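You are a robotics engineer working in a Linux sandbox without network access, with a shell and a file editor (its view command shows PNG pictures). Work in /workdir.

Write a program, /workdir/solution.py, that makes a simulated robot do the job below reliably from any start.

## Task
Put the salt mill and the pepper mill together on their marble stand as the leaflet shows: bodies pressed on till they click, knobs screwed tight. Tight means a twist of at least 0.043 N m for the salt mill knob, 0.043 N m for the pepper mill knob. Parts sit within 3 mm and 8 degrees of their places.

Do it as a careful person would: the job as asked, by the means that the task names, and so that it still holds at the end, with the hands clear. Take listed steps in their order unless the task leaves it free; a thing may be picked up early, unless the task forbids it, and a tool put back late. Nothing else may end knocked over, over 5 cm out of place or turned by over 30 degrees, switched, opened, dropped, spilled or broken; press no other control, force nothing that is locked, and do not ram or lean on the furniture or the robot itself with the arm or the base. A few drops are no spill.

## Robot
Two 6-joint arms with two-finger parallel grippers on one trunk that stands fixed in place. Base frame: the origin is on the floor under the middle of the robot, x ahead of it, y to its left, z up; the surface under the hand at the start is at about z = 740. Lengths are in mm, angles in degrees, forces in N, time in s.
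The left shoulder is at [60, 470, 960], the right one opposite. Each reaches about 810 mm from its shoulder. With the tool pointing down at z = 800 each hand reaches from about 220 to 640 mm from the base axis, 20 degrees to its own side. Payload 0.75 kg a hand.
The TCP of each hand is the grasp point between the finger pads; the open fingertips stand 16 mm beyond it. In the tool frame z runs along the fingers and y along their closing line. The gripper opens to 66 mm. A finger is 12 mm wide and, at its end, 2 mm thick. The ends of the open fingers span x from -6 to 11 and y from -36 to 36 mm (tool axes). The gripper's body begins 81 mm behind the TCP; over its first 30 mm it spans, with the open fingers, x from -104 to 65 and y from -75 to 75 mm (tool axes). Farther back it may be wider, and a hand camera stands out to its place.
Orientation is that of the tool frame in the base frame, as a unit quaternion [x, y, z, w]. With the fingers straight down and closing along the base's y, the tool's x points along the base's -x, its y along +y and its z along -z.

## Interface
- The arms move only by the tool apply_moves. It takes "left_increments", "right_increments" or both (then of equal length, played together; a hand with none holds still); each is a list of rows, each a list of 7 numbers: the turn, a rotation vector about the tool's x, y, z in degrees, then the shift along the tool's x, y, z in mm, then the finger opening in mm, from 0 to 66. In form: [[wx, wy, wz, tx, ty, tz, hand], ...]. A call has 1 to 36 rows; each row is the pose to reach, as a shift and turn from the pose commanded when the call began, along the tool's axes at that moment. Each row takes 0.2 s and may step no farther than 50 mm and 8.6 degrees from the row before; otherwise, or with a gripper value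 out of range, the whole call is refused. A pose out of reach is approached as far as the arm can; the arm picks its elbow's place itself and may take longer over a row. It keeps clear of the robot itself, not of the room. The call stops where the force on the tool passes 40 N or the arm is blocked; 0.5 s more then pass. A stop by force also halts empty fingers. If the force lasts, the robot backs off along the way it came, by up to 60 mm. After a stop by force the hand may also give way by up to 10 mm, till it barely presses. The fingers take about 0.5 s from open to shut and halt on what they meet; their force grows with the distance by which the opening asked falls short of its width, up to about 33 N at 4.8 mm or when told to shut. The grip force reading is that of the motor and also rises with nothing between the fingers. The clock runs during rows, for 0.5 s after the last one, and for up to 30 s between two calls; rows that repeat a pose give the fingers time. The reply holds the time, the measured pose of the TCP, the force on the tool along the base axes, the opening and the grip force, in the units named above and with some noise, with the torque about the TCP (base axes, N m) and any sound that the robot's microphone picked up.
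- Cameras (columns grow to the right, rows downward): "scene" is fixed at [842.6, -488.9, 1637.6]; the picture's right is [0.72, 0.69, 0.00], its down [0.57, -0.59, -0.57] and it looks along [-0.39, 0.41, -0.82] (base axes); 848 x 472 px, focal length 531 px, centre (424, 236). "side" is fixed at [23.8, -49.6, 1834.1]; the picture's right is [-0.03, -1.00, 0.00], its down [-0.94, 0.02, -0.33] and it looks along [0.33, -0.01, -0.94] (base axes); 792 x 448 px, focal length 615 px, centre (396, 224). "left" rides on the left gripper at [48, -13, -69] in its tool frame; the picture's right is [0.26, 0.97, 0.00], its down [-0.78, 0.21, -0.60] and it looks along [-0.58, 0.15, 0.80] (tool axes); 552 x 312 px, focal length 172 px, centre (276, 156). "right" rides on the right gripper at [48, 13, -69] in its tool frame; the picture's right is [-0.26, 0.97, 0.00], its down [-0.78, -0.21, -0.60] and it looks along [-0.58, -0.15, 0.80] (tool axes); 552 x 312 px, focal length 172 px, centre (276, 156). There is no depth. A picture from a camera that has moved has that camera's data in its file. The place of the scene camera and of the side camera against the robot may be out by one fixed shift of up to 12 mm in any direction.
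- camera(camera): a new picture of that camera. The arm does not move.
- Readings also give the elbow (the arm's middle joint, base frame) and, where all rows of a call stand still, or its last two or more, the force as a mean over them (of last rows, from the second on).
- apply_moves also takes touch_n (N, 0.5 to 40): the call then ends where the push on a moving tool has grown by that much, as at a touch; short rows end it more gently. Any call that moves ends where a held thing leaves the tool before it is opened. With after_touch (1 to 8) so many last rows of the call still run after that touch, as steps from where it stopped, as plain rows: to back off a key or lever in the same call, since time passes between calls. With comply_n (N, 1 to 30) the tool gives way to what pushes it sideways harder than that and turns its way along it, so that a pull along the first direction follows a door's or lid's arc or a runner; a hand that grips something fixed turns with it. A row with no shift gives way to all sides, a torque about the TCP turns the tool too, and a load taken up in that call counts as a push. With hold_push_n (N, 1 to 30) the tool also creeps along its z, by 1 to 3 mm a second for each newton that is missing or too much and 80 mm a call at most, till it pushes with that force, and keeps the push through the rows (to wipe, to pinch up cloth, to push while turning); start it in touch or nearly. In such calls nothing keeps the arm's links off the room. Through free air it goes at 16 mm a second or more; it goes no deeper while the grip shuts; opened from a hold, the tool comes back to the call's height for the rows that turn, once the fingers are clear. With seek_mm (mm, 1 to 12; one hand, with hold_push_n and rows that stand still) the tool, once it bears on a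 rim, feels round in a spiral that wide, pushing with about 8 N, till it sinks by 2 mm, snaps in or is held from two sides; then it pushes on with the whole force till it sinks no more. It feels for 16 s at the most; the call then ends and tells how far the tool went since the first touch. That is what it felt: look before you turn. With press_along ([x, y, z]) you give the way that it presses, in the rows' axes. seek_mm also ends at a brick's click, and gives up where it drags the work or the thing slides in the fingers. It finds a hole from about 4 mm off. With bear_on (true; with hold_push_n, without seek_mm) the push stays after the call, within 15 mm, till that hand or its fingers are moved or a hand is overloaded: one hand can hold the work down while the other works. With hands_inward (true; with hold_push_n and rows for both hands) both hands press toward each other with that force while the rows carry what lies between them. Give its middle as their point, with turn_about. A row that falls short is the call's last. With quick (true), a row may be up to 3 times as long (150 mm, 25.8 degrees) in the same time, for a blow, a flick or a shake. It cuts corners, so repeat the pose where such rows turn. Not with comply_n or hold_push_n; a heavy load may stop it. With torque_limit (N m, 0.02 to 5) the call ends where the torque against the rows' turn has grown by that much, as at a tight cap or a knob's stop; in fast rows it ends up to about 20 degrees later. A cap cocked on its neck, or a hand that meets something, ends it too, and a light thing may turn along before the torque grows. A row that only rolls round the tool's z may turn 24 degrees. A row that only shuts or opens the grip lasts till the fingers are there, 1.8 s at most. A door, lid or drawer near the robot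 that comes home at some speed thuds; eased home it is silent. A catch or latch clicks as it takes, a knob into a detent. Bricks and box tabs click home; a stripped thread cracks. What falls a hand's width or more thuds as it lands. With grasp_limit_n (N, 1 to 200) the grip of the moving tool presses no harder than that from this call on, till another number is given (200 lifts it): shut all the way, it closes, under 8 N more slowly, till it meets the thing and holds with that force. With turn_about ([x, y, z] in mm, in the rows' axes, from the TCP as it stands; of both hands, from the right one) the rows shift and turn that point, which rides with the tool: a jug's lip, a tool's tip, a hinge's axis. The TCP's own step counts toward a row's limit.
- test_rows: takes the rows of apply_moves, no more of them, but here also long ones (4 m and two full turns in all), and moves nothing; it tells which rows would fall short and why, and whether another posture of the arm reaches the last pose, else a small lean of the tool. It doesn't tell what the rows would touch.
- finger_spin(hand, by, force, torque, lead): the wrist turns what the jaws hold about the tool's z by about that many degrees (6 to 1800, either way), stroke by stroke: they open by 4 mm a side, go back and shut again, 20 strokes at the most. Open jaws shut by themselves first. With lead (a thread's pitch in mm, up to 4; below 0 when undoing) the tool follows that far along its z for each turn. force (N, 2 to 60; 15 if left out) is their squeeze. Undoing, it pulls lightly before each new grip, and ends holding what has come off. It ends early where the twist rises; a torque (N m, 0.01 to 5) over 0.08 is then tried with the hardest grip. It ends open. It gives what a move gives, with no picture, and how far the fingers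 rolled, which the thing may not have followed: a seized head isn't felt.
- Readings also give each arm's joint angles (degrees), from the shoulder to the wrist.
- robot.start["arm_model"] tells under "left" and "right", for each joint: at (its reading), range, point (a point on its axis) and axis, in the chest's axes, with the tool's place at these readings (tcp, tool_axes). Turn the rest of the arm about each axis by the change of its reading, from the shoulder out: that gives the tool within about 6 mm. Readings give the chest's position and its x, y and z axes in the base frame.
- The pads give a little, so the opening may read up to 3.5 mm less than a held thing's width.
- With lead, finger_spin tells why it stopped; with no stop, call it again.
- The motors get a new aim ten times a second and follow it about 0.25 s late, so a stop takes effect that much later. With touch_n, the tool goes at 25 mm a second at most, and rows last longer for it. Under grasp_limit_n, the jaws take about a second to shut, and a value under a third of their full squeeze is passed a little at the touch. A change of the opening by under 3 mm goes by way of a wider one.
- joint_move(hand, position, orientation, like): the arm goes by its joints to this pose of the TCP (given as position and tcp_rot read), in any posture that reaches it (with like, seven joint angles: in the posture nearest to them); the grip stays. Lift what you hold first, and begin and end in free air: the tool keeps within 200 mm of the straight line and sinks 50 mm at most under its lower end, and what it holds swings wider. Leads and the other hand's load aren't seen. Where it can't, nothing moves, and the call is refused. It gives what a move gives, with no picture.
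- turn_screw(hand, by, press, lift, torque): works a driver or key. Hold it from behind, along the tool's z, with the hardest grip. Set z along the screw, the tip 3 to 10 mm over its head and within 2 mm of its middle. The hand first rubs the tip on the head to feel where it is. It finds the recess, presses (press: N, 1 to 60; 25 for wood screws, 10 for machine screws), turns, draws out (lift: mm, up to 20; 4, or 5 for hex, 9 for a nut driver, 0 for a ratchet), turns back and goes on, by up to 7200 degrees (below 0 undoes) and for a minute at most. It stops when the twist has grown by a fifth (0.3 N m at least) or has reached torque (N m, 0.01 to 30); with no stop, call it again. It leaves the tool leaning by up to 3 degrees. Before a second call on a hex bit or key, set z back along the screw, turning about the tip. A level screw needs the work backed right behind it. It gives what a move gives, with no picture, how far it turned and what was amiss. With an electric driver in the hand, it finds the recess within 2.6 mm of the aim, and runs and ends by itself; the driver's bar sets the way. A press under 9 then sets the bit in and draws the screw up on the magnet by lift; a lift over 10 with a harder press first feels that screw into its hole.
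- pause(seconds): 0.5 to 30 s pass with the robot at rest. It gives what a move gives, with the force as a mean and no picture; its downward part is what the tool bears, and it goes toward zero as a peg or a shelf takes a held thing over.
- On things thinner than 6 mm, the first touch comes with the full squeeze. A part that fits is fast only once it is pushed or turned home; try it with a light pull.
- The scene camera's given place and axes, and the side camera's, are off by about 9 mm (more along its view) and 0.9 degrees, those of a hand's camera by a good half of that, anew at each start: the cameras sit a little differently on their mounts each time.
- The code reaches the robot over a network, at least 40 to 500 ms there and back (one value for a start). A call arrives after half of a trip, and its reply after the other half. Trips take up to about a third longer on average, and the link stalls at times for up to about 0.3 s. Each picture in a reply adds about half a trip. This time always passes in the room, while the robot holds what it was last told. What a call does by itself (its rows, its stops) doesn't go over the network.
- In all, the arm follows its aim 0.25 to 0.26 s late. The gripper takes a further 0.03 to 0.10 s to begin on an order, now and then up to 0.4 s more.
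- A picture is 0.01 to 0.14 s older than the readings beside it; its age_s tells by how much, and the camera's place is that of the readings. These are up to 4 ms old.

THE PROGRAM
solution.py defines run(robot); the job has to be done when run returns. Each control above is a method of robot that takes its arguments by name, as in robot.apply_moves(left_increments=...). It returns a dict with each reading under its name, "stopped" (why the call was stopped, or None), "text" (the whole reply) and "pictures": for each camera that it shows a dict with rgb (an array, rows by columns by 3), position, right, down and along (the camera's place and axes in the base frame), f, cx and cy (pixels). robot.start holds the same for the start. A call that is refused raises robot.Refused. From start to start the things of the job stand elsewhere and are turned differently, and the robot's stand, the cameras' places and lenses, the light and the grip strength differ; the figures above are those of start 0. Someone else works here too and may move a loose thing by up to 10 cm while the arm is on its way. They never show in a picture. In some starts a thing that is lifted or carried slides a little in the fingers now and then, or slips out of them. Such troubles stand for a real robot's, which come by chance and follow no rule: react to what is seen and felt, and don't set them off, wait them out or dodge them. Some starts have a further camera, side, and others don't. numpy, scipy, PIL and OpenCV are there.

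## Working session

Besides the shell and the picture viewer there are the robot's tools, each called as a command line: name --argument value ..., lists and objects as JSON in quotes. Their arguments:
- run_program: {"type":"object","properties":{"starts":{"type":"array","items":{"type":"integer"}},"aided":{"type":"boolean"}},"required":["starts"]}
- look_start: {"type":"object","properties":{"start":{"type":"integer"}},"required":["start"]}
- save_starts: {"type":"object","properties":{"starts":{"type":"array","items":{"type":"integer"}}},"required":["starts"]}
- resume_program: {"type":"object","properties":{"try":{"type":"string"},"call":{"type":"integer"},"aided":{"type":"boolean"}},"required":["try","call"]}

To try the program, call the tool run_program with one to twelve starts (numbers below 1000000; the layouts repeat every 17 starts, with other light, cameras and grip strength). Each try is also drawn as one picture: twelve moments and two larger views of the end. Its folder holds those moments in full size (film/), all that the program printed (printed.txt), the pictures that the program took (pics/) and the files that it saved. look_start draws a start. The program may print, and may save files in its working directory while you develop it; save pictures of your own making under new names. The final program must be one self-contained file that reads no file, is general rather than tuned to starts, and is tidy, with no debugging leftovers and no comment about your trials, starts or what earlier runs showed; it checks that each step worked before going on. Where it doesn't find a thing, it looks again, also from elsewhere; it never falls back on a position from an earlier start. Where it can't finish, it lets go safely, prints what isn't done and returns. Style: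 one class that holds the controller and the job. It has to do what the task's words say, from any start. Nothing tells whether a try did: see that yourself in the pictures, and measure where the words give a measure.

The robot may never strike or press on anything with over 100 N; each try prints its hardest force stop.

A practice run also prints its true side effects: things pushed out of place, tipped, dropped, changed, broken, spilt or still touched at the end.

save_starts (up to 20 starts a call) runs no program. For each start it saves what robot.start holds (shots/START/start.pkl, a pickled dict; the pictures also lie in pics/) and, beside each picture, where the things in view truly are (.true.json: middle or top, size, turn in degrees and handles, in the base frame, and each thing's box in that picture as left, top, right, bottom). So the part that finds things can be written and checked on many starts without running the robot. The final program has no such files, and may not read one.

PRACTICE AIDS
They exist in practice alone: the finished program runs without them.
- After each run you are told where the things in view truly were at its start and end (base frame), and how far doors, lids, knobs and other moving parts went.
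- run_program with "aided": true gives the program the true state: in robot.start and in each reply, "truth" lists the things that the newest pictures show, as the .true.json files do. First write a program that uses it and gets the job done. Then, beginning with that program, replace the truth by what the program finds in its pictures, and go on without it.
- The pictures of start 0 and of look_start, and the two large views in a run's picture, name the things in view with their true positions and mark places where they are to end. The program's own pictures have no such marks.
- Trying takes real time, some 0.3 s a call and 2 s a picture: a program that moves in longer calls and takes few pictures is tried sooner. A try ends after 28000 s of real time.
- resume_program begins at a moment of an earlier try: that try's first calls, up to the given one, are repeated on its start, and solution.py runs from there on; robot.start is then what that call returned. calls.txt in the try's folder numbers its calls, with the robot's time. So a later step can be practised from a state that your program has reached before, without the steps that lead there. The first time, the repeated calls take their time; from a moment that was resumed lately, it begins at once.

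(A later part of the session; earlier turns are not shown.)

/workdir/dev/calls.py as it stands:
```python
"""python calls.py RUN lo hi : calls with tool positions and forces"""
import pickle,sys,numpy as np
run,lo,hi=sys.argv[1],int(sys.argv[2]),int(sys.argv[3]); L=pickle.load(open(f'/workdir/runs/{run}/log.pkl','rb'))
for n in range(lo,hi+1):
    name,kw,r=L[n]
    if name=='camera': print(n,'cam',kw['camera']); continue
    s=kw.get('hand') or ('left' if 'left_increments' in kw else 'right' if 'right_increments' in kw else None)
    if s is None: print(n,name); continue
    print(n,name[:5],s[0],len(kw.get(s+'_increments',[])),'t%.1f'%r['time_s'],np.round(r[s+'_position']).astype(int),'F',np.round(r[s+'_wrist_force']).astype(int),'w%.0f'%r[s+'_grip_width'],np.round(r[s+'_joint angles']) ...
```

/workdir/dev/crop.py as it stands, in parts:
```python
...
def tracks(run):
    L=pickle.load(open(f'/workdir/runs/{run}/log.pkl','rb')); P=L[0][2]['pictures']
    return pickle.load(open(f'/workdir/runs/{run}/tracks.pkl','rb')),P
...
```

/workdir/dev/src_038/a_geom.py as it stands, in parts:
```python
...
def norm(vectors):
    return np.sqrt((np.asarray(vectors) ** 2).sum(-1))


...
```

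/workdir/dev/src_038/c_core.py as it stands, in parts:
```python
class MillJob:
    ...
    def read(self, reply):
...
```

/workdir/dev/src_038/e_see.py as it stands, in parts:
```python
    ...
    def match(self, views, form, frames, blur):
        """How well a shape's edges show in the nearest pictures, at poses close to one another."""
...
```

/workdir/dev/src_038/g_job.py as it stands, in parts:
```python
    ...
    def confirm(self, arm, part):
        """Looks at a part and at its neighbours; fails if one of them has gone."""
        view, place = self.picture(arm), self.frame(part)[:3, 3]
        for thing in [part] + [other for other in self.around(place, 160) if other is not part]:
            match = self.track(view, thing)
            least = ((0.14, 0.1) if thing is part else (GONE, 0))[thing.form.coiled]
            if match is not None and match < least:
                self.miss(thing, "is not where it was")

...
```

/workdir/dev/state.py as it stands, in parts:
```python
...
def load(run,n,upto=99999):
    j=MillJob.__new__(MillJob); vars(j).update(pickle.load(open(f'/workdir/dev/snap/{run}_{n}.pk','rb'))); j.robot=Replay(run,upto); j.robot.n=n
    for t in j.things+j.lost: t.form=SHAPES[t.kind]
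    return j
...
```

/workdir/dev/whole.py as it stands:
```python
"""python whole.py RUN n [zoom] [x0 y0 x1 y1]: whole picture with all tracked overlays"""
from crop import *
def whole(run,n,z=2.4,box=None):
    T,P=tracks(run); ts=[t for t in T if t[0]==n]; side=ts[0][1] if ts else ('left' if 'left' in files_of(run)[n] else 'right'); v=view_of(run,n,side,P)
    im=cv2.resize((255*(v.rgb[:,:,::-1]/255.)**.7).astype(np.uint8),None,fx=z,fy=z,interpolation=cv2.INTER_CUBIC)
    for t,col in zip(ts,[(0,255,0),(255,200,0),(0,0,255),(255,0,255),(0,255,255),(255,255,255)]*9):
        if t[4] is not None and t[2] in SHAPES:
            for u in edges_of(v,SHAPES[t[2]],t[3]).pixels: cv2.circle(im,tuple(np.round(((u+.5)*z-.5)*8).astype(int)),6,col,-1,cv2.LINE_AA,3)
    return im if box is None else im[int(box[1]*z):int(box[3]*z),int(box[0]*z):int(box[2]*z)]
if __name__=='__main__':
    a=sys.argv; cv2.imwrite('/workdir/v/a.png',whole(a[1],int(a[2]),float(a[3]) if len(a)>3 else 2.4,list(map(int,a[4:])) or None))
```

```bash
cd /workdir/dev; grep -n "PARTS = " -A 22 src/b_shape.py | head -80; grep -n "^[A-Z_]* = " src/b_shape.py | cut -c1-190; grep -n "def new_view" -A 12 src/b_shape.py; grep -n "^def detail" -B1 -A 40 src/b_shape.py
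```

```text
425:PARTS = {
426-    "foot": Record(hold=13, width=53.1, rest=0, release=2.8, watch=10, gates=[(5, "stand", 1)]),
427-    "shaft": Record(hold=80, width=5.0, rest=2, release=2, watch=20, gates=[(9.5, "foot", 0.9)]),
428-    "ring": Record(hold=11, width=32.9, rest=10, release=27, watch=30, gates=[(ROD_TIP, "shaft", 4)]),
429-    "spring": Record(hold=16, width=11.9, rest=23, release=34, watch=157, gates=[(ROD_TIP, "shaft", 1.6)]),
430-    "body": Record(hold=88, width=49.0, rest=12, release=12, watch=30,
431-                   gates=[(ROD_TIP, "shaft", 5), (21.5, "foot", 1)]),
432-    "bush": Record(hold=14, width=36.7, rest=105, release=108.5, watch=140,
433-                   gates=[(ROD_TIP, "shaft", 1.2), (112, "body", 1.3)]),
434-    "top": Record(hold=18, width=50.6, rest=113, release=113, watch=145, gates=[(ROD_TIP, "shaft", 1.1)]),
435-    "knob": Record(hold=11, width=16.0, rest=152, release=152, watch=157, gates=[(ROD_TIP, "shaft", 0.9)]),
436-}
437-PINCH = pose([3, 0, 9])
438-GRASP_TILTS = np.array([-55, -45, -35, -25, -10, 0, 15, 25, 30, 35, 40, 45, 50, 55, 65, 75])
439-ALL_TILTS = np.array([-135, -120, -105, -90, -60, 60, 90, 105, 120, 135])
440-# How top and knob are gripped to screw them together; heights are above the top's bottom.
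441-SCREWING = {"top": Record(height=17, tilts=(-90, -80, -70, 60, 70, 80, 90), flat=0.07, sense=1, opening=62, force=20),
442-            "knob": Record(height=46, tilts=np.arange(-75, 76, 7.5), flat=0, sense=-1, opening=28, force=15)}
443-STROKE_STEP, THREAD_TURNS, AWKWARD = 7.5, 8, 25
444-# A thing is taken to be there from one match of its edges on, and to be gone below another.
445-PRESENT, GONE = 0.17, 0.08
446-SIZE_SPREAD = 2.0
447-STANDOFF, HOVER, LINK_RADIUS, ABOVE_ALL = 90, 30, 48, 930
181:FINGER_EDGES = np.array([[(9.99, 2.48, 14.59), (16.6, 15.91, -17.55), (1, 1, 0.5), (0, 0, 0)],
184:FINGER = [loft((15.6, -0.5, 10, 0, 2.3), (-38, -20, 21, 5.4, 24)),
188:PALM = [loft((-72, -20, 27, -76, 76), (-97, -20, 27, -76, 76)),
193:RAY_STEPS = np.array([1, 2, 3, 4.5, 6, 8, 10, 12, 14.5, 17, 20, 23, 26, 30, 34, 38, 43, 48, 54, 60, 68, 76, 86, 96])
196:SHAFTS = [part((0, 0), (1.5, 0.4), (2.4, 1.8), (2.4, 8), (11.2, 8), (6.3, 21.5), (rod, 21.5), (rod, 136), (2.3, 140),
198:SHAPES = {
211:COILS = [coil(spin) for spin in range(0, 360, 45)]
212:SEATS = {"salt": np.array([-52.0, 6.4, 0.0]), "pepper": np.array([52.0, 6.4, 0.0])}
213:SEAT_RIM = lathe([(28, 2), (30.8, 2), (30.8, 4.9), (28, 4.9)])
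217:FITTINGS = {"socket": 82, "peg": -82}
223:LEAFLET_LEAN = 28.0
408:STANDING = np.r_[np.zeros((1, 2)), headings_at(22, 6)]
409:REST_TILTS = {"foot": STANDING, "top": STANDING, "bush": STANDING, "shaft": headings_at(90, 36),
412:TUMBLED = np.r_[headings_at(180, 1), headings_at(140, 8), headings_at(90, 8)]
414:TONES = {"foot": ((23, 12), (0.08, -0.02), (-1.03, -0.04)), "shaft": ((7, 15), (-0.1, 0.05), (-0.9, 0.03)),
418:AREA = np.array([[236, 740], [-630, 630]])
424:ROD_TIP = 157
425:PARTS = {
437:PINCH = pose([3, 0, 9])
438:GRASP_TILTS = np.array([-55, -45, -35, -25, -10, 0, 15, 25, 30, 35, 40, 45, 50, 55, 65, 75])
439:ALL_TILTS = np.array([-135, -120, -105, -90, -60, 60, 90, 105, 120, 135])
441:SCREWING = {"top": Record(height=17, tilts=(-90, -80, -70, 60, 70, 80, 90), flat=0.07, sense=1, opening=62, force=20),
446:SIZE_SPREAD = 2.0
449:OUTLOOKS = np.array([(270, 440, 0, -20), (340, 470, 30, -15), (440, 450, -10, -15), (500, 400, -35, -5),
229:def new_view(rgb, focal, centre, **more):
230-    """A picture with its lens. Its cover is the depth at which a gripper hides each pixel."""
231-    data = np.round(rgb).astype(np.uint8).tobytes()
232-    return Record(data=data, rgb=np.frombuffer(data, np.uint8).reshape(rgb.shape), focal=focal, centre=centre,
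233-                  noise=develop(data, rgb.shape).noise, cover=np.full(rgb.shape[:2], np.inf, np.float16), **more)
234-
235-
236-def logged(rgb):
237-    """Colours as logarithmic brightness, redness and yellowness."""
238-    mix = np.float32([[1 / 3, 1 / 3, 1 / 3], [0.8, -0.8, 0], [0.3, 0.3, -0.6]])
239-    return np.log(rgb.astype(np.float32) + 25) @ mix.T
240-
241-
248-
249:def detail(view):
250-    """A view's logarithmic image and the field of its edges' directions."""
251-    return develop(view.data, view.rgb.shape)
252-
253-
254-def edge_field(image, noise=None):
255-    """The direction of the edges at each pixel, as long as they are clear, and the image's noise."""
256-    dx, dy = cv2.Sobel(image, cv2.CV_32F, 1, 0) / 8, cv2.Sobel(image, cv2.CV_32F, 0, 1) / 8
257-    xx, xy, yy = (cv2.GaussianBlur((a * b).sum(2), (0, 0), 0.6) for a, b in ((dx, dx), (dx, dy), (dy, dy)))
258-    noise = noise or float(np.sqrt(np.percentile((xx + yy)[:200:2, ::2], 35)))
259-    return np.dstack([xx - yy, 2 * xy]) / (xx + yy + (4 * noise) ** 2)[..., None], noise
260-
261-
262-def coil_field(view):
263-    """The edges of a view in which wire coils are solid and plain edges are gone."""
264-    disc, light = cv2.getStructuringElement(cv2.MORPH_ELLIPSE, (5, 5)), detail(view).image[..., 0].copy()
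265-    busy = cv2.morphologyEx(light, cv2.MORPH_CLOSE, disc) - cv2.morphologyEx(light, cv2.MORPH_OPEN, disc)
266-    return edge_field(np.dstack([cv2.GaussianBlur(np.minimum(4 * busy, 1), (0, 0), 0.8) / np.float32(1.414)] * 2),
267-                      0.025)[0]
268-
269-
270-def clues(view, coiled, blur):
271-    """What a search uses of a view, as bytes: the field of its edges where it is free, and where that is."""
272-    if (coiled, blur) not in view.clues:
273-        if blur:
274-            made = cv2.GaussianBlur(clues(view, coiled, 0), (0, 0), blur)
275-        else:
276-            field = coil_field(view) if coiled else detail(view).field
277-            made = np.round(127 + 127 * np.dstack([field, np.ones_like(field)])).astype(np.uint8) * view.free[..., None]
278-            view.clues.clear()
279-        view.clues[coiled, blur] = made
280-    return view.clues[coiled, blur]
281-
282-
283-def wood(view):
284-    """How much redder than the table a view is."""
285-    return np.clip(detail(view).image[..., 1] - view.table_red, 0.04, 0.16)
286-
287-
288-def project(view, points):
289-    """Pixels of points given in the camera's axes."""
```

```bash
cd /workdir/dev; ls /workdir /workdir/runs 2>/dev/null | tr '\n' ' '; cat state.py; cat tr2.py; df -h /workdir | tail -1
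```

```text
/workdir: NOTES.md dev leaf.py pics runs shots solution.py start0 tab.py v  /workdir/runs: 002_start9 003_start0 004_start0 005_start0 006_start0 007_start0 007_start10 007_start11 007_start3 008_start0 009_start0 010_start0 011_start0 012_start0 013_start0 014_start0 015_start0 016_start0 017_start0 018_start0 019_start0 020_start0 021_start0 022_start0 023_start0 024_start0 025_start0 026_start0 027_start0 027_start3 028_start17 028_start18 028_start19 028_start20 028_start21 028_start22 028_start23 028_start24 028_start25 029_start26 029_start27 029_start28 029_start29 029_start30 029_start31 029_start32 029_start33 030_start0 031_start0 032_start0 033_start0 034_start0 035_start0 035_start1 036_start1 036_start10 036_start11 036_start12 036_start13 036_start14 036_start2 036_start3 036_start4 036_start5 036_start8 036_start9 037_start1 037_start10 037_start11 037_start12 037_start14 037_start2 037_start3 037_start4 037_start5 037_start8 037_start9 038_start34 038_start35 038_start37 038_start39 038_start40 038_start41 038_start42 038_start43 038_start47 038_start48 038_start49 038_start50 """python state.py RUN n... : replays a run with its own code and saves the job's state at these calls; load(run,n) gives it with the present code"""
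from replay import *
import os,copy,re
def save(run,ns):
    os.makedirs('/tmp/rp/'+run,exist_ok=True); os.chdir('/tmp/rp/'+run)
    G={'__name__':'old'}; exec(compile(open(f'/workdir/runs/{run}/solution.py').read(),'old','exec'),G)
    m=re.search(r'TEST (\w+) (\w+) (\d+)',open(f'/workdir/runs/{run}/trace.txt').read())
    G['my_test']=lambda:(m[1],m[2],int(m[3])) if m else None; G['CAP']=1e9
    class R(Replay):
        def __getattr__(s,name):
            f=Replay.__getattr__(s,name)
            def g(**kw):
                if s.n in ns and not os.path.exists(f'/workdir/dev/snap/{run}_{s.n}.pk'):
                    for t in job.things+job.lost:
                        for _,so in t.form.solids: so.outlines.clear()
                    pickle.dump({k:v for k,v in vars(job).items() if k!='robot'},open(f'/workdir/dev/snap/{run}_{s.n}.pk','wb'))
                return f(**kw)
            return g
    r=R(run,max(ns)); G['TAP'][0]=tap=G['Tap'](r); job=G['MillJob'](tap)
    try: job.run()
    except Halt: pass
    print(run,'reached',r.n)
def load(run,n,upto=99999):
    j=MillJob.__new__(MillJob); vars(j).update(pickle.load(open(f'/workdir/dev/snap/{run}_{n}.pk','rb'))); j.robot=Replay(run,upto); j.robot.n=n
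    for t in j.things+j.lost: t.form=SHAPES[t.kind]
    return j
if __name__=='__main__': save(sys.argv[1],list(map(int,sys.argv[2:])))
"""compact trace: python tr2.py RUN [lo hi] [v]"""
import sys,re,glob
run=sys.argv[1]; f=f'/workdir/runs/{run}/trace.txt'; nums=[int(a) for a in sys.argv[2:] if a.isdigit()] or [0,99999]
for l in open(f):
    try: n=int(l[:4])
    except ValueError: print(l.rstrip()[:200]); continue
    if not nums[0]<=n<=nums[1]: continue
    if 'v' in sys.argv: print(re.sub(' +',' ',re.sub(r'(?<!\d)0\.','.',l.rstrip()))[:330])
    elif re.search(r'^ *\d+ (fit|make_room|tighten|take_st|END|search)|!!|HEARD|STOPPED|REFUSED|found|relay|set_down|lose(?!_)',l) : print(re.sub(' +',' ',l.rstrip())[:200])
/dev/vda        252G  5.3G   76G   7% /
```

```bash
cd /workdir/dev; python tr2.py 038_start40 1235 1300 v; grep -n "def edges_of" -A 32 src/b_shape.py; sed -n 196,210p src/b_shape.py
```

```text
1238 . >156.2:158.9(2.6,F8) >152.6:157.9(3.3,F10) >149.0:153.6(2.0,F7) l:stan.55 l:Stop.32 l:Skno.33 r:Stop.33 r:Sbod.36 r:stan.14 r:Skno.28 r:Skno.28 RECAP.00
1238 . => [-.4 -2.54] h153.3 l.8 T[413 -47 921]/6 T[412 -46 838]/1
1241 inspect Sknob
1243 . l:stan.37 l:Stop.48 l:Sbod.46 l:Skno.64 r:Stop.33 r:Sbod.32 r:stan.07 r:Skno.21 => [-1.76 -2.02] h151.1 l6.4 T[411 -45 920]/0 T[411 -45 837]/0
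1245 . l:stan.41 l:Stop.50 l:Sbod.42 l:Skno.61 r:Stop.30 r:Sbod.36 r:stan.08 r:Skno.20 => [-1.78 -2.28] h151.1 l6.8 T[411 -45 920]/0 T[411 -45 837]/0
1249 fit knob pepper [t1547 r2812 c355]
1249 fell_into_place knob pepper [t1547 r2812 c355]
1249 . plan r t-25 o32 c.9
1249 pick Pknob [t1547 r2814 c357]
1262 . r:Pkno.29 r:Pkno.59 r:Pkno.69 w15.9
1265 . r:Pkno.45
1265 insert right Pknob [t1565 r2834 c357]
1269 . view
1274 . r:stan.36 r:Ptop.64 r:Pkno.42 l:Ptop.33 l:Pbod.65 l:stan.17 l:Psha.09 l:Pkno.16 l:Pkno.17 RECAP.00
1274 . => [-5.41 1.65] h183.4 l1.6 T[371 52 837]/0
1277 . >175.0:176.0(2.5,F4) r:Ptop.74 r:stan.26 r:Pkno.38 l:Ptop.22 l:Pbod.64 l:stan.22 l:Psha.10 l:Pkno.17 l:Pkno.18 RECAP.00
1277 . => [ 2.14 -.29] h176.3 l.9 T[371 52 837]/0
1278 . >166.0:166.3(2.6,F5)
1278 thread Pknob 157 shaft .90
1281 . >161.0:161.6(.3,F5) r:Ptop.91 r:stan.23 r:Pkno.38 l:Ptop.21 l:Pbod.63 l:stan.17 l:Psha.26 l:Pkno.23 l:Pkno.28 RECAP.00
1281 . => [-.27 -.64] h158.7 l.3 T[371 52 837]/0
1285 . >155.5:155.5(.9,F4) >152.2:152.9(1.1,F6) >149.0:153.0(2.1,F7) r:stan.26 r:Ptop.87 r:Pkno.07 r:Pkno.29 RECAP.00
1286 . l:Ptop.19 l:Pbod.56 l:stan.22 l:Pkno.16 l:Pkno.29 RECAP.00
1286 . => [1.38 .02] h153.2 l.5 T[372 52 838]/1
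1289 HEARD thud
1289 inspect Pknob
1291 . r:stan.46 r:Ptop.55 r:Pkno.15 l:Ptop.28 l:Pbod.53 l:stan.26 l:Pkno.21 => [ 1.47 -.85] h150.9 l.2 T[371 52 838]/0
1293 . r:stan.41 r:Ptop.56 r:Pkno.26 l:Ptop.29 l:Pbod.54 l:stan.20 l:Pkno.14 => [ 1.16 -2.58] h150.6 l1.4 T[371 52 838]/0
1297 END t1601 r2899 c361 m329
301:def edges_of(view, form, local, spacing=2.5):
302-    """The edges that a shape with this pose in the camera's axes should make in a view."""
303-    middle = apply(local, form.middle)
304-    gap = spacing * max(middle[2], 60) / view.focal
305-    own, tangents, normals = outline(form, invert(local)[:3, 3], gap)
306-    points = apply(local, own)
307-    pixels = project(view, points)
308-    across = unit(project(view, points + 0.1 * tangents @ local[:3, :3].T) - pixels)[:, ::-1] * [1, -1]
309-    outward = project(view, points + 0.1 * normals @ local[:3, :3].T) - pixels
310-    across *= np.where((outward * across).sum(1) < 0, -1, 1)[:, None]
311-    return Record(own=own, points=points, pixels=pixels, across=across)
312-
313-
314-def keep(edges, chosen):
315-    return Record(**{name: values[chosen] for name, values in vars(edges).items()})
316-
317-
318-def in_sight(view, pixels, depth):
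319-    """Which pixels lie in the picture with no gripper in front of that depth."""
320-    height, width = view.cover.shape
321-    column, row = np.moveaxis(np.round(np.clip(pixels, 0, [width - 1, height - 1])).astype(int), -1, 0)
322-    inside = (column > 1) & (row > 1) & (column < width - 2) & (row < height - 2)
323-    return inside & (view.cover[row, column] > depth)
324-
325-
326-def point_rates(edges, local):
327-    """How the edges' points move before the camera with a small step of their shape (points, 3, 6)."""
328-    shifts = np.broadcast_to(local[:3, :3], (len(edges.own), 3, 3))
329-    return np.concatenate([shifts, np.cross(edges.own[:, None], shifts) * RAD], 2)
330-
331-
332-def pixel_rates(view, points, rates):
333-    """The same for their pixels (points, 2, 6)."""
SHAFTS = [part((0, 0), (1.5, 0.4), (2.4, 1.8), (2.4, 8), (11.2, 8), (6.3, 21.5), (rod, 21.5), (rod, 136), (2.3, 140),
               (2.3, 154), (1.3, 155), (0, 155), lying=93.6) for rod in (3.0, 3.35, 3.7, 4.15)]
SHAPES = {
    "foot": part((0, 0), (26.2, 0), (27, 1), (27, 11.8), (20.3, 11.8), (20.3, 18), (17.8, 18), (17.8, 10), (3.1, 10),
                 (3.1, 2), (0, 2)),
    "shaft": SHAFTS[2],
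    "ring": part((12.7, 0.4), (16.8, 0.4), (17, 18), (12.7, 18)),
    "spring": part((0, 0), (6.1, 0), (6.1, 22), (0, 22), coiled=True),
    "body": part((21, 0), (26.5, 0), (26.4, 12), (25.3, 22), (23.1, 35), (21.2, 48), (21.3, 58), (22.3, 68),
                 (23.9, 79), (25.3, 88), (24.4, 100), (13.6, 99.8), (13.6, 30), (21, 20)),
    "bush": part((3.9, 0), (13.5, 0), (13.5, 7.3), (19, 7.3), (19, 16), (3.9, 16)),
    "top": part((3.2, 0), (22.3, 0), (23.7, 8), (25.6, 16), (25.3, 20), (24.1, 25.4), (21.2, 29.5), (15.1, 32.7),
                (8, 34), (3.2, 34)),
    "knob": part((0, 0), (6.9, 0), (6.9, 3.4), (8.3, 3.4), (8.3, 14.7), (7.8, 14.9), (5.5, 18.6), (0, 18.6)),
}
```

```bash
cd /workdir/dev; export OMP_NUM_THREADS=1 OPENBLAS_NUM_THREADS=1; cat multi.py; python calls.py 038_start40 1278 1290 | cut -c1-170
```

```text
"""python multi.py RUN:n[:x0,y0,x1,y1] ... : several overlaid pictures, two a row"""
from whole import *
ims=[]
for a in sys.argv[1:]:
    p=a.split(':'); box=list(map(int,p[2].split(','))) if len(p)>2 else None
    z=1.4 if box is None else min(772/(box[2]-box[0]),436/(box[3]-box[1]))
    im=whole(p[0] if '_' in p[0] else last,int(p[1]),z,box); last=p[0] if '_' in p[0] else last
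    c=np.zeros((437,773,3),np.uint8); c[:im.shape[0],:im.shape[1]]=im[:437,:773]; cv2.putText(c,last[-2:]+':'+p[1],(5,20),0,.7,(0,0,255),2); ims.append(c)
if len(ims)%2: ims.append(0*ims[0])
cv2.imwrite('/workdir/v/a.png',np.vstack([np.hstack(ims[i:i+2]) for i in range(0,len(ims),2)]))
1278 apply r 2 t1582.1 [373  43 936] F [2 2 5] w16 [ 56  38   0  60   8  60 144] []  
1279 apply r 1 t1583.0 [371  44 931] F [1 2 5] w16 [ 56  38   0  61   8  60 144] []  
1280 cam right
1281 cam left
1282 apply r 1 t1584.7 [372  45 928] F [2 2 4] w16 [ 56  38   0  61   8  59 144] []  
1283 apply r 1 t1585.6 [372  45 925] F [3 2 6] w16 [ 56  38   0  62   8  58 144] []  
1284 apply r 1 t1586.5 [373  46 925] F [2 3 7] w16 [ 56  38   0  62   8  58 144] []  
1285 cam right
1286 cam left
1287 apply r 1 t1588.4 [372  46 925] F [1 2 0] w16 [ 56  38   0  62   8  58 144] []  
1288 apply r 1 t1589.3 [373  46 925] F [ 3  4 -2] w32 [ 56  38   0  62   8  58 144] []  
1289 apply r 9 t1591.8 [367  16 992] F [ 6  9 -2] w32 [ 55  30   0  63   8  65 144] [] thud 
1290 cam right
```

```bash
cd /workdir/dev; export OMP_NUM_THREADS=1 OPENBLAS_NUM_THREADS=1; python multi.py 038_start40:1280:176,60,376,220 :1281:200,110,360,230 :1285:176,60,376,220 :1286:200,110,360,230
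```

```text
(no output)
```

View /workdir/v/a.png

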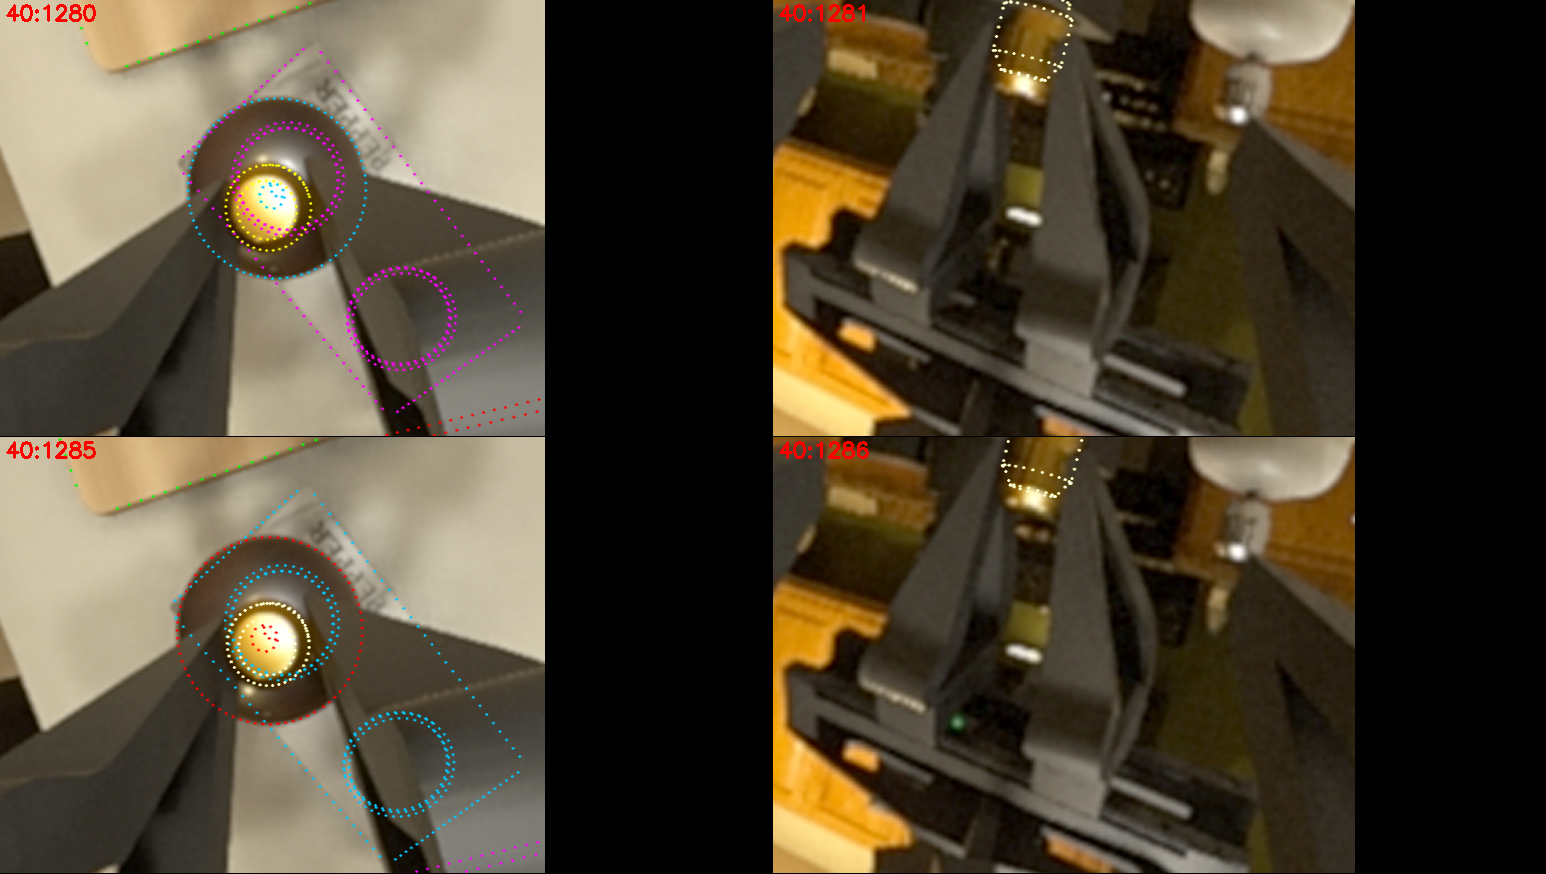

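```bash
cd /workdir/dev; export OMP_NUM_THREADS=1 OPENBLAS_NUM_THREADS=1; grep -n "def viewing_distance" -A 4 src/*.py | cut -d- -f3-; cat > t50.py <<'E'
import pickle,glob,numpy as np,re,os
rows=[]
for f in sorted(glob.glob('/workdir/runs/03[5-8]*/tracks.pkl')):
    run=f.split('/')[-2]; T=pickle.load(open(f,'rb')); tr=open(f.replace('tracks.pkl','trace.txt')).read().splitlines()
    ins=[(int(l[:4]),l.split()[2],l.split()[3]) for l in tr if re.match(r' *\d+ +insert ',l)]
    ends=[int(l[:4]) for l in tr if re.match(r' *\d+ +(inspect|!!|END)',l)]
    for n,side,name in ins:
        if name[1:] not in('knob','spring'): continue
        e=min([x for x in ends if x>n] or [99999])
        for who in (0,1):
            sel=[t for t in T if n<t[0]<=e and (t[1]==side)==(who==0) and t[4] is not None]
            part=[t for t in sel if t[2]==name[1:]]
            if not part: continue
            L=part[-1][3]; eye=-L[:3,:3].T@L[:3,3]; sl=np.degrees(np.arccos(eye[2]/np.linalg.norm(eye)))
            m=lambda k:np.median([t[4] for t in sel if t[2]==k] or [np.nan])
            rows.append((name,who,run,sl,np.linalg.norm(eye),m(name[1:]),m('top'),m('shaft')))
for name in('Sknob','Pknob','Sspring','Pspring'):
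    for who in(1,):
        r=sorted([x for x in rows if x[0]==name and x[1]==who],key=lambda x:x[3])
        print(name,'watcher' if who else 'own',' '.join('%d/%d:%.2f,%.2f,%.2f'%x[3:] for x in r).replace('0.','.'))
for name in('Sknob','Pknob'):
    r=sorted([x for x in rows if x[0]==name and x[1]==0],key=lambda x:x[3])
    print(name,'own',' '.join('%d:%.2f,%.2f,%.2f'%(x[3],*x[5:]) for x in r).replace('0.','.'))
E
python t50.py
```

```text
src/b_shape.py:467:def viewing_distance(part):
    return 75 if part.form.size < 20 else 110


def grasps(height, heading, tilt, endwise=False):
Sknob watcher 54/144:.20,.33,.18 67/163:.25,.27,.19 67/148:.11,.35,.11 75/154:.16,.19,.34 77/152:.05,.18,.34 77/147:.45,.34,.28 78/153:.24,.30,.18 79/152:.05,.11,.17 80/151:.27,.44,.21 80/150:.21,.16,.24 80/151:.05,.18,.17 81/143:.42,.19,.24 82/149:.24,.15,.21 83/143:.15,.23,.22 89/147:.22,.07,.01 94/156:.24,.44,.25 94/161:.16,.42,.13
Pknob watcher 55/160:.27,.48,.08 55/152:.25,.52,.22 56/155:.20,.57,.23 56/152:.29,.49,.40 60/181:.48,.50,nan 62/149:.10,.54,.11 75/152:.15,.57,.16 76/140:.20,.44,.10 77/143:.19,.37,.24 77/150:.17,.31,.16 78/158:.23,.50,.53 78/144:.14,.44,.34 79/153:.17,.21,.10 80/147:.26,.47,.22 81/151:.11,.57,.06 93/147:.21,.49,.24
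Sspring watcher 57/144:.33,nan,.26 58/148:.27,nan,.29 79/145:.28,nan,.68 80/153:.25,nan,.52 80/141:.27,nan,.62 80/151:.27,nan,.56 80/158:.19,nan,.34 80/159:.33,nan,.60 80/151:.38,nan,.55 81/160:.25,nan,.58 81/152:.33,nan,.45 81/162:.25,nan,.56 81/142:.24,nan,.63 82/151:.26,nan,.60 82/151:.25,nan,.66
Pspring watcher 65/155:.33,nan,.58 66/149:.29,nan,.36 67/142:.29,nan,.39 78/157:.34,nan,.65 79/149:.36,nan,.46 80/148:.37,nan,.48 80/154:.36,nan,.42 81/147:.34,nan,.42 81/145:.34,nan,.69 81/153:.38,nan,.67 82/153:.35,nan,.53 82/151:.26,nan,.45 94/153:.24,nan,.47
Sknob own 0:.80,.35,nan 2:.77,.37,nan 4:.52,.28,nan 4:.28,.45,nan 4:.55,.39,nan 5:.28,.29,nan 5:.24,.23,nan 5:.30,.24,nan 6:.29,.24,nan 7:.35,.41,nan 11:.26,.22,nan 42:.28,.16,.10 52:.41,.39,.61 54:.28,.11,.34 55:.22,.11,.52 57:.32,.23,.31 63:.54,.42,.51 65:.27,.18,.31 65:.25,.08,.00 78:.18,.29,.37
Pknob own 2:.65,.84,nan 5:.40,.17,nan 5:.39,.71,nan 5:.51,.39,nan 5:.38,.81,nan 6:.44,.88,nan 7:.40,.11,nan 7:.35,.62,nan 8:.63,.87,nan 37:.28,.46,.34 40:.22,.43,.44 41:.32,.33,.25 62:.32,.38,.21 67:.29,.38,.35 70:.40,.39,.29 71:.29,.34,.28 78:.23,.40,.21
```

```bash
cd /workdir/dev; export OMP_NUM_THREADS=1 OPENBLAS_NUM_THREADS=1; cat > t51.py <<'E'
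import pickle,glob,numpy as np,re,os,collections
rows=collections.defaultdict(list)
for f in sorted(glob.glob('/workdir/runs/03[6-8]*/tracks.pkl')):
    run=f.split('/')[-2]; T=pickle.load(open(f,'rb')); tr=open(f.replace('tracks.pkl','trace.txt')).read().splitlines()
    ins=[(int(l[:4]),l.split()[2],l.split()[3]) for l in tr if re.match(r' *\d+ +insert ',l)]
    ends=[int(l[:4]) for l in tr if re.match(r' *\d+ +(thread|!!|END)',l)]
    for n,side,name in ins:
        e=min([x for x in ends if x>n] or [99999])
        a=[t for t in T if t[0]==n and t[1]==side and t[2]==name[1:]]
        b=[t for t in T if n<t[0]<=e+4 and t[1]==side and t[2]==name[1:] and np.linalg.norm(t[3][:3,3]-a[0][3][:3,3])<25] if a else []
        if not b: continue
        H={'foot':13,'shaft':80,'ring':11,'spring':16,'body':88,'bush':14,'top':18,'knob':11}[name[1:]]
        A,B=a[-1][3],b[-1][3]; d=(np.linalg.inv(A)@B@[0,0,H,1])[:3]-[0,0,H]
        rows[name[1:]].append((d[2],np.hypot(*d[:2]),np.degrees(np.arccos(min(1,A[:3,2]@B[:3,2]))),run[2]+':'+run[9:]))
for k,r in rows.items():
    r.sort(); z=np.array([x[0] for x in r])
    print(k,len(r),'dz pct',np.percentile(z,[10,25,50,75,90]).round(1),'lowest',' '.join('%.1f/%.1f/%.0f(%s)'%x for x in r[:6]),'highest',' '.join('%.1f/%.1f/%.0f(%s)'%x for x in r[-3:]))
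E
python t51.py
```

```text
foot 50 dz pct [-0.9 -0.2  0.2  0.7  1.1] lowest -3.9/1.0/2(6:8) -1.4/0.7/1(8:42) -1.4/0.6/1(7:4) -1.2/1.3/1(8:37) -1.0/1.0/1(7:8) -0.8/0.2/0(6:10) highest 1.4/2.4/0(8:43) 1.4/0.6/2(7:12) 1.5/1.3/4(8:39)
shaft 39 dz pct [-0.9 -0.1  0.8  1.6  2. ] lowest -2.9/0.9/3(8:39) -2.2/1.2/1(8:41) -1.6/0.1/0(7:2) -0.9/1.7/1(8:47) -0.9/2.0/2(8:41) -0.6/3.4/3(7:8) highest 2.2/0.9/1(8:43) 2.7/0.7/2(8:40) 5.2/1.4/2(8:39)
ring 39 dz pct [-0.8 -0.3 -0.1  0.1  0.2] lowest -2.6/1.6/3(8:48) -2.0/2.4/2(8:34) -0.9/0.5/4(8:40) -0.8/0.8/1(8:50) -0.8/2.7/2(8:40) -0.7/1.1/1(8:47) highest 0.3/0.2/1(8:37) 0.7/0.3/2(8:37) 0.7/1.4/1(8:43)
spring 37 dz pct [-1.7 -0.9 -0.3  0.3  0.9] lowest -2.9/1.9/1(8:35) -2.6/6.2/2(8:40) -1.9/3.6/1(8:48) -1.7/3.0/2(7:4) -1.7/0.6/2(8:39) -1.7/0.3/1(8:37) highest 2.3/5.2/2(8:37) 2.8/2.8/1(8:39) 5.7/13.2/2(8:40)
body 36 dz pct [-1.6 -1.  -0.6  0.2  0.7] lowest -3.5/0.5/1(8:42) -2.4/3.1/2(7:2) -1.9/0.8/2(6:13) -1.8/0.7/0(7:10) -1.5/1.5/0(7:8) -1.4/1.4/1(7:11) highest 1.0/0.8/2(8:49) 2.0/2.5/4(7:2) 2.5/5.1/1(8:37)
bush 40 dz pct [-0.7 -0.4  0.2  1.1  2. ] lowest -5.3/0.8/0(6:8) -2.0/0.5/2(7:10) -2.0/0.3/2(7:2) -1.4/0.1/5(6:10) -0.6/0.4/3(7:11) -0.6/1.6/1(7:10) highest 3.1/0.4/3(8:42) 3.5/0.3/2(7:4) 3.7/1.2/2(7:2)
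top 33 dz pct [-0.8 -0.3 -0.   0.3  0.6] lowest -4.5/0.5/1(7:2) -2.1/0.9/2(8:40) -1.8/0.3/1(7:10) -0.8/0.9/1(8:37) -0.7/1.6/3(7:10) -0.6/1.2/3(8:35) highest 1.0/1.8/4(8:40) 1.1/1.1/1(7:4) 1.2/0.8/1(8:43)
knob 34 dz pct [-0.8 -0.4 -0.1  0.4  0.8] lowest -3.0/0.1/3(7:2) -2.7/0.5/3(7:4) -2.1/1.3/1(8:37) -0.8/0.3/1(8:49) -0.8/0.8/5(8:37) -0.7/0.0/3(8:39) highest 1.2/1.9/4(7:2) 1.6/0.7/3(8:48) 2.4/0.3/4(6:8)
```

```bash
cd /workdir/dev; for r in 037_start2 037_start4 037_start10; do grep -E "tighten|END|fit (foot|body|knob) salt" /workdir/runs/$r/trace.txt | cut -c1-80; grep -o "hold .* c[0-9]*" /workdir/runs/$r/trace.txt; grep -o "TW [-0-9.]* turns [0-9.]* gap [-0-9.]*" /workdir/runs/$r/trace.txt | awk '{printf "%s/%s/%s ",$2,$4,$6}'; echo; done; grep -h END /workdir/runs/038*/trace.txt | tr '\n' ';'
```

```text
 167 fit foot salt [t301 r1670 c149]
 669 fit body salt [t1156 r2646 c233]
1162 fit knob salt [t1878 r3695 c298]
1211 tighten salt [t1952 r3796 c303]
1540 tighten pepper [t2607 r5462 c344]
1902 tighten pepper [t3334 r7303 c369]
1999 tighten pepper [t3524 r7641 c382]
2092 tighten pepper [t3711 r8073 c398]
2185 tighten pepper [t3899 r8533 c414]
2275 tighten pepper [t4087 r9001 c431]
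2372 END t4279 r9300 c446 m550
hold top left stroke 120 c5
hold top right stroke 97 c7
hold top right stroke 97 c7
hold top right stroke 97 c7
hold top right stroke 97 c7
hold top right stroke 97 c7
hold top right stroke 97 c7
0.05/0.0/5.6 0.09/0.0/5.8 0.04/0.0/6.0 0.20/0.3/5.4 0.18/0.7/4.6 0.15/1.0/4.1 0.05/1.3/3.3 0.07/1.7/2.8 0.07/2.0/2.9 0.13/2.3/5.5 0.04/2.7/4.0 0.12/3.0/3.5 0.18/3.3/2.9 0.17/3.7/2.3 0.18/4.0/2.4 0.14/4.3/1.9 0.20/4.7/1.9 0.09/5.0/3.4 0.12/5.3/2.6 0.20/5.7/1.7 0.17/6.0/1.3 0.34/6.3/1.3 0.33/6.7/1.8 0.39/7.0/1.4 0.34/7.3/1.4 0.30/7.7/1.8 0.30/8.0/1.3 0.30/8.3/0.7 -0.01/0.0/6.7 0.06/0.0/6.6 0.11/0.0/5.7 0.16/0.3/5.5 0.13/0.5/5.6 0.21/0.8/5.3 0.06/1.1/5.0 0.05/1.4/7.0 0.01/1.6/7.0 -0.03/1.9/5.4 0.12/2.2/4.5 0.10/2.4/6.3 -0.02/2.7/5.4 0.02/3.0/4.5 0.07/3.3/4.6 -0.00/3.5/3.6 0.11/3.8/3.8 -0.05/4.1/3.1 0.04/4.3/2.7 0.03/4.6/2.7 0.12/4.9/2.7 0.10/5.1/2.2 0.05/5.4/2.0 0.02/5.7/1.6 0.14/6.0/1.6 0.16/6.2/1.3 0.08/6.5/1.2 0.15/6.8/0.9 0.20/7.0/1.3 0.30/7.3/1.8 0.13/7.6/1.4 0.11/7.9/1.5 0.21/8.1/1.1 0.12/8.1/3.0 0.01/8.1/1.3 0.14/8.1/1.1 0.34/8.4/1.5 0.19/8.7/1.4 0.20/8.9/1.5 0.12/8.9/2.2 0.07/8.9/1.8 0.03/8.9/1.6 0.26/9.2/1.8 0.06/9.5/1.7 0.13/9.8/2.8 0.08/9.8/3.1 -0.00/9.8/2.0 0.08/9.8/2.2 0.11/10.0/1.8 0.26/10.3/1.8 0.14/10.6/1.5 0.02/10.6/1.8 0.03/10.6/1.9 0.07/10.6/2.1 0.18/10.8/1.8 0.17/11.1/1.7 0.11/11.4/1.5 0.09/11.4/1.9 0.08/11.4/1.4 -0.02/11.4/1.4 0.13/11.6/1.8 0.27/11.9/2.9 0.22/12.2/2.0 
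 142 fit foot salt [t227 r270 c57]
 577 fit body salt [t915 r2081 c196]
 940 fit knob salt [t1452 r2792 c235]
 995 tighten salt [t1536 r2896 c240]
1419 tighten pepper [t2340 r5350 c268]
1793 END t3064 r7208 c299 m421
hold knob right stroke 82 c14
hold top right stroke 90 c8
0.18/0.0/5.9 0.21/0.0/5.9 0.16/0.0/5.9 0.20/0.2/5.9 0.27/0.5/6.6 0.20/0.7/7.3 0.33/0.9/5.8 0.30/1.1/6.4 0.24/1.4/7.1 0.25/1.6/6.8 0.14/1.8/6.8 0.23/2.1/6.9 0.21/2.3/7.2 0.24/2.5/7.0 0.20/2.7/6.6 0.27/3.0/6.5 0.27/3.2/6.3 0.30/3.4/6.2 0.35/3.7/5.9 0.26/3.9/5.7 0.27/4.1/5.6 0.30/4.4/4.9 0.17/4.6/4.7 0.32/4.8/4.7 0.25/5.0/6.4 0.31/5.3/6.4 0.24/5.5/6.5 0.23/5.7/6.6 0.28/6.0/5.6 0.34/6.2/5.1 0.29/6.4/5.3 0.37/6.6/5.9 0.36/6.9/6.8 0.31/7.1/7.0 0.35/7.3/7.4 0.36/7.6/7.5 0.36/7.8/7.7 0.30/8.0/8.2 0.18/0.0/7.0 0.21/0.0/7.3 0.17/0.0/6.7 0.26/0.2/6.7 0.16/0.5/6.5 0.18/0.8/5.9 0.20/1.0/5.9 0.23/1.2/5.9 0.07/1.5/6.0 0.14/1.8/5.6 0.11/2.0/4.6 0.18/2.2/4.5 0.09/2.5/4.4 0.16/2.8/4.1 0.21/3.0/4.0 0.18/3.2/3.6 0.11/3.5/3.6 0.21/3.8/3.8 0.18/4.0/3.0 0.15/4.2/2.5 0.18/4.5/2.6 0.13/4.8/2.6 0.17/5.0/2.4 0.15/5.2/2.3 0.16/5.5/2.4 0.10/5.8/2.1 0.13/6.0/2.0 0.17/6.2/1.5 0.36/6.5/1.6 0.29/6.8/2.1 0.33/7.0/0.8 0.34/7.2/1.3 0.30/7.5/1.9 0.26/7.8/1.8 0.39/8.0/1.4 
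 180 fit foot salt [t265 r498 c69]
 572 fit body salt [t745 r2041 c199]
1095 fit knob salt [t1339 r2921 c258]
1137 tighten salt [t1394 r2983 c263]
1551 tighten pepper [t2081 r4810 c306]
1828 END t2545 r5936 c331 m494
hold top left stroke 90 c8
hold top left stroke 112 c6
-0.00/0.0/6.5 0.15/0.0/6.4 0.02/0.0/6.4 0.13/0.2/6.4 0.13/0.5/6.4 0.05/0.8/6.4 0.09/1.0/6.4 0.07/1.2/6.4 0.07/1.5/5.7 -0.01/1.8/5.6 0.09/2.0/5.6 0.07/2.2/5.7 0.02/2.5/5.7 0.05/2.8/5.2 -0.04/3.0/4.6 0.09/3.2/4.5 0.06/3.5/4.5 0.04/3.8/4.5 0.07/4.0/4.5 0.08/4.2/4.4 0.09/4.5/2.4 0.06/4.8/2.3 0.09/5.0/1.9 0.05/5.2/1.8 0.06/5.5/1.9 -0.00/5.8/1.7 0.17/6.0/1.5 0.25/6.2/1.7 0.28/6.5/1.7 0.36/6.8/1.9 0.22/7.0/1.9 0.28/7.2/1.9 0.33/7.5/1.9 0.28/7.8/1.9 0.35/8.0/1.9 0.02/0.0/6.2 0.07/0.0/6.2 0.02/0.0/6.1 0.05/0.3/7.3 0.01/0.6/6.7 0.06/0.9/7.1 -0.00/1.2/7.1 0.01/1.6/5.3 0.02/1.9/5.4 0.03/2.2/5.0 0.03/2.5/5.5 0.04/2.8/5.1 -0.01/3.1/5.4 0.02/3.4/5.4 0.09/3.8/4.4 0.09/4.1/4.1 0.05/4.4/5.5 0.03/4.7/5.5 0.01/5.0/3.8 0.07/5.3/3.3 0.11/5.6/1.8 0.10/5.9/2.0 0.17/6.2/3.0 0.08/6.6/2.4 0.24/6.9/2.3 0.22/7.2/2.5 0.14/7.5/1.3 0.24/7.8/1.8 0.10/8.1/1.8 
1187 END t1551 r3014 c212 m318; 759 END t1326 r2439 c350 m323;1289 END t1696 r3129 c286 m373;1621 END t2145 r3699 c273 m323;1297 END t1601 r2899 c361 m329;1088 END t1201 r2628 c355 m358;1299 END t1588 r2838 c289 m338;1445 END t1937 r3279 c277 m410;1140 END t1408 r2348 c250 m336;2134 END t3081 r4750 c512 m386;1212 END t1439 r3061 c254 m374;2396 END t2730 r5401 c362 m373;
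```

```bash
cd /workdir/dev; export OMP_NUM_THREADS=1 OPENBLAS_NUM_THREADS=1; cat moved.py; grep -H "!!" /workdir/runs/03[678]*/trace.txt | sed 's#/workdir/runs/##; s#/trace.txt##; s/  */ /g' | grep -E "stand is not|slipped" | cut -c1-100; sed -n 408,412p src/b_shape.py
```

```text
"""python moved.py RUN : when did things move while not held (from the truth)"""
import sys,glob,pickle,numpy as np
run=f'/workdir/runs/{sys.argv[1]}'
L=pickle.load(open(run+'/log.pkl','rb')); last={}
pat=sys.argv[2] if len(sys.argv)>2 else ''
for n,(name,kw,r) in enumerate(L):
    if name not in('camera','start'): continue
    hands=[np.array(r[s+'_position']) for s in('left','right') if s+'_position' in r]
    for t in r.get('truth') or []:
        c=np.array(t['centre']); k=t['name']
        if k in('mill spring','mill bush'):
            ks=[q for q in last if q.startswith(k)]
            if n==0: k=k+str(len(ks))
            elif len(ks)<2 and all(np.linalg.norm(last[q][1]-c)>3 for q in ks): k=k+str(len(ks))
            else: k=min(ks,key=lambda q:np.linalg.norm(last[q][1]-c))
        if k in last and pat in k:
            m,c0,t0=last[k]
            if (np.linalg.norm(c-c0)>4 or abs(t.get('tilt',0)-t0)>8) and (pat or n-m>14): print(k,m,'->',n,c0.astype(int),t0,c.astype(int),t.get('tilt'))
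        last[k]=(n,c,t.get('tilt',0))
036_start13: 671 !! the body slipped out of the fingers
036_start8: 691 !! the body slipped out of the fingers
037_start10:1014 !! the top slipped out of the fingers
037_start8: 265 !! the foot slipped out of the fingers
037_start8:1939 !! the knob slipped out of the fingers
STANDING = np.r_[np.zeros((1, 2)), headings_at(22, 6)]
REST_TILTS = {"foot": STANDING, "top": STANDING, "bush": STANDING, "shaft": headings_at(90, 36),
              "body": np.r_[STANDING, headings_at(90, 18)], "knob": np.r_[STANDING, headings_at(90, 8)],
              "ring": np.r_[STANDING, headings_at(90, 12)[:6]], "spring": np.r_[STANDING[:1], headings_at(90, 12)[:6]]}
TUMBLED = np.r_[headings_at(180, 1), headings_at(140, 8), headings_at(90, 8)]
```

```bash
cd /workdir/dev; export OMP_NUM_THREADS=1 OPENBLAS_NUM_THREADS=1; for r in $(ls /workdir/runs | grep -E "^03[678]"); do [ -f /workdir/runs/$r/log.pkl ] && o=$(python moved.py $r stand | head -2 | tr '\n' ';') && [ -n "$o" ] && echo $r $o; done; grep -H "!!" /workdir/runs/03[678]*/trace.txt | sed 's#/workdir/runs/##; s#/trace.txt##; s/  */ /g' | grep -E "not where" | awk -F: '{printf "%s:%s; ",substr($1,3),$2}' | sed 's/ !! the//g; s/ is not where it was//g; s/_start/_/g' | cut -c1-1800
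```

```text
037_start12 marble mill stand 134 -> 139 [419 0 751] 0 [429 -29 751] 0;
037_start2 marble mill stand 249 -> 253 [331 -55 751] 0 [333 -51 751] 0;
6_2: 664 spring; 6_2:1173 knob; 7_1: 199 bush; 7_11: 191 ring; 7_11: 548 spring; 7_11: 596 spring; 7_11: 644 spring; 7_11: 947 body; 7_11:1658 body; 7_11:1821 body; 7_14: 281 top; 7_4: 291 shaft; 7_8: 219 body; 7_8: 406 shaft; 7_8: 503 shaft; 7_8: 999 shaft; 7_8:2231 knob; 7_8:2503 knob; 7_8:2775 knob; 8_34: 928 top; 8_37: 203 foot; 8_37:1093 top; 8_39: 442 ring; 8_39: 545 bush; 8_39: 609 bush; 8_39: 672 bush; 8_39: 735 bush; 8_39: 798 bush; 8_39: 861 bush; 8_39:1183 bush; 8_40: 521 top; 8_43: 619 spring; 8_47: 396 bush; 8_48: 206 knob; 8_48: 524 bush; 8_48: 740 top; 8_48: 805 top; 8_48:2015 top; 8_49: 179 body; 8_50: 172 foot; 
```

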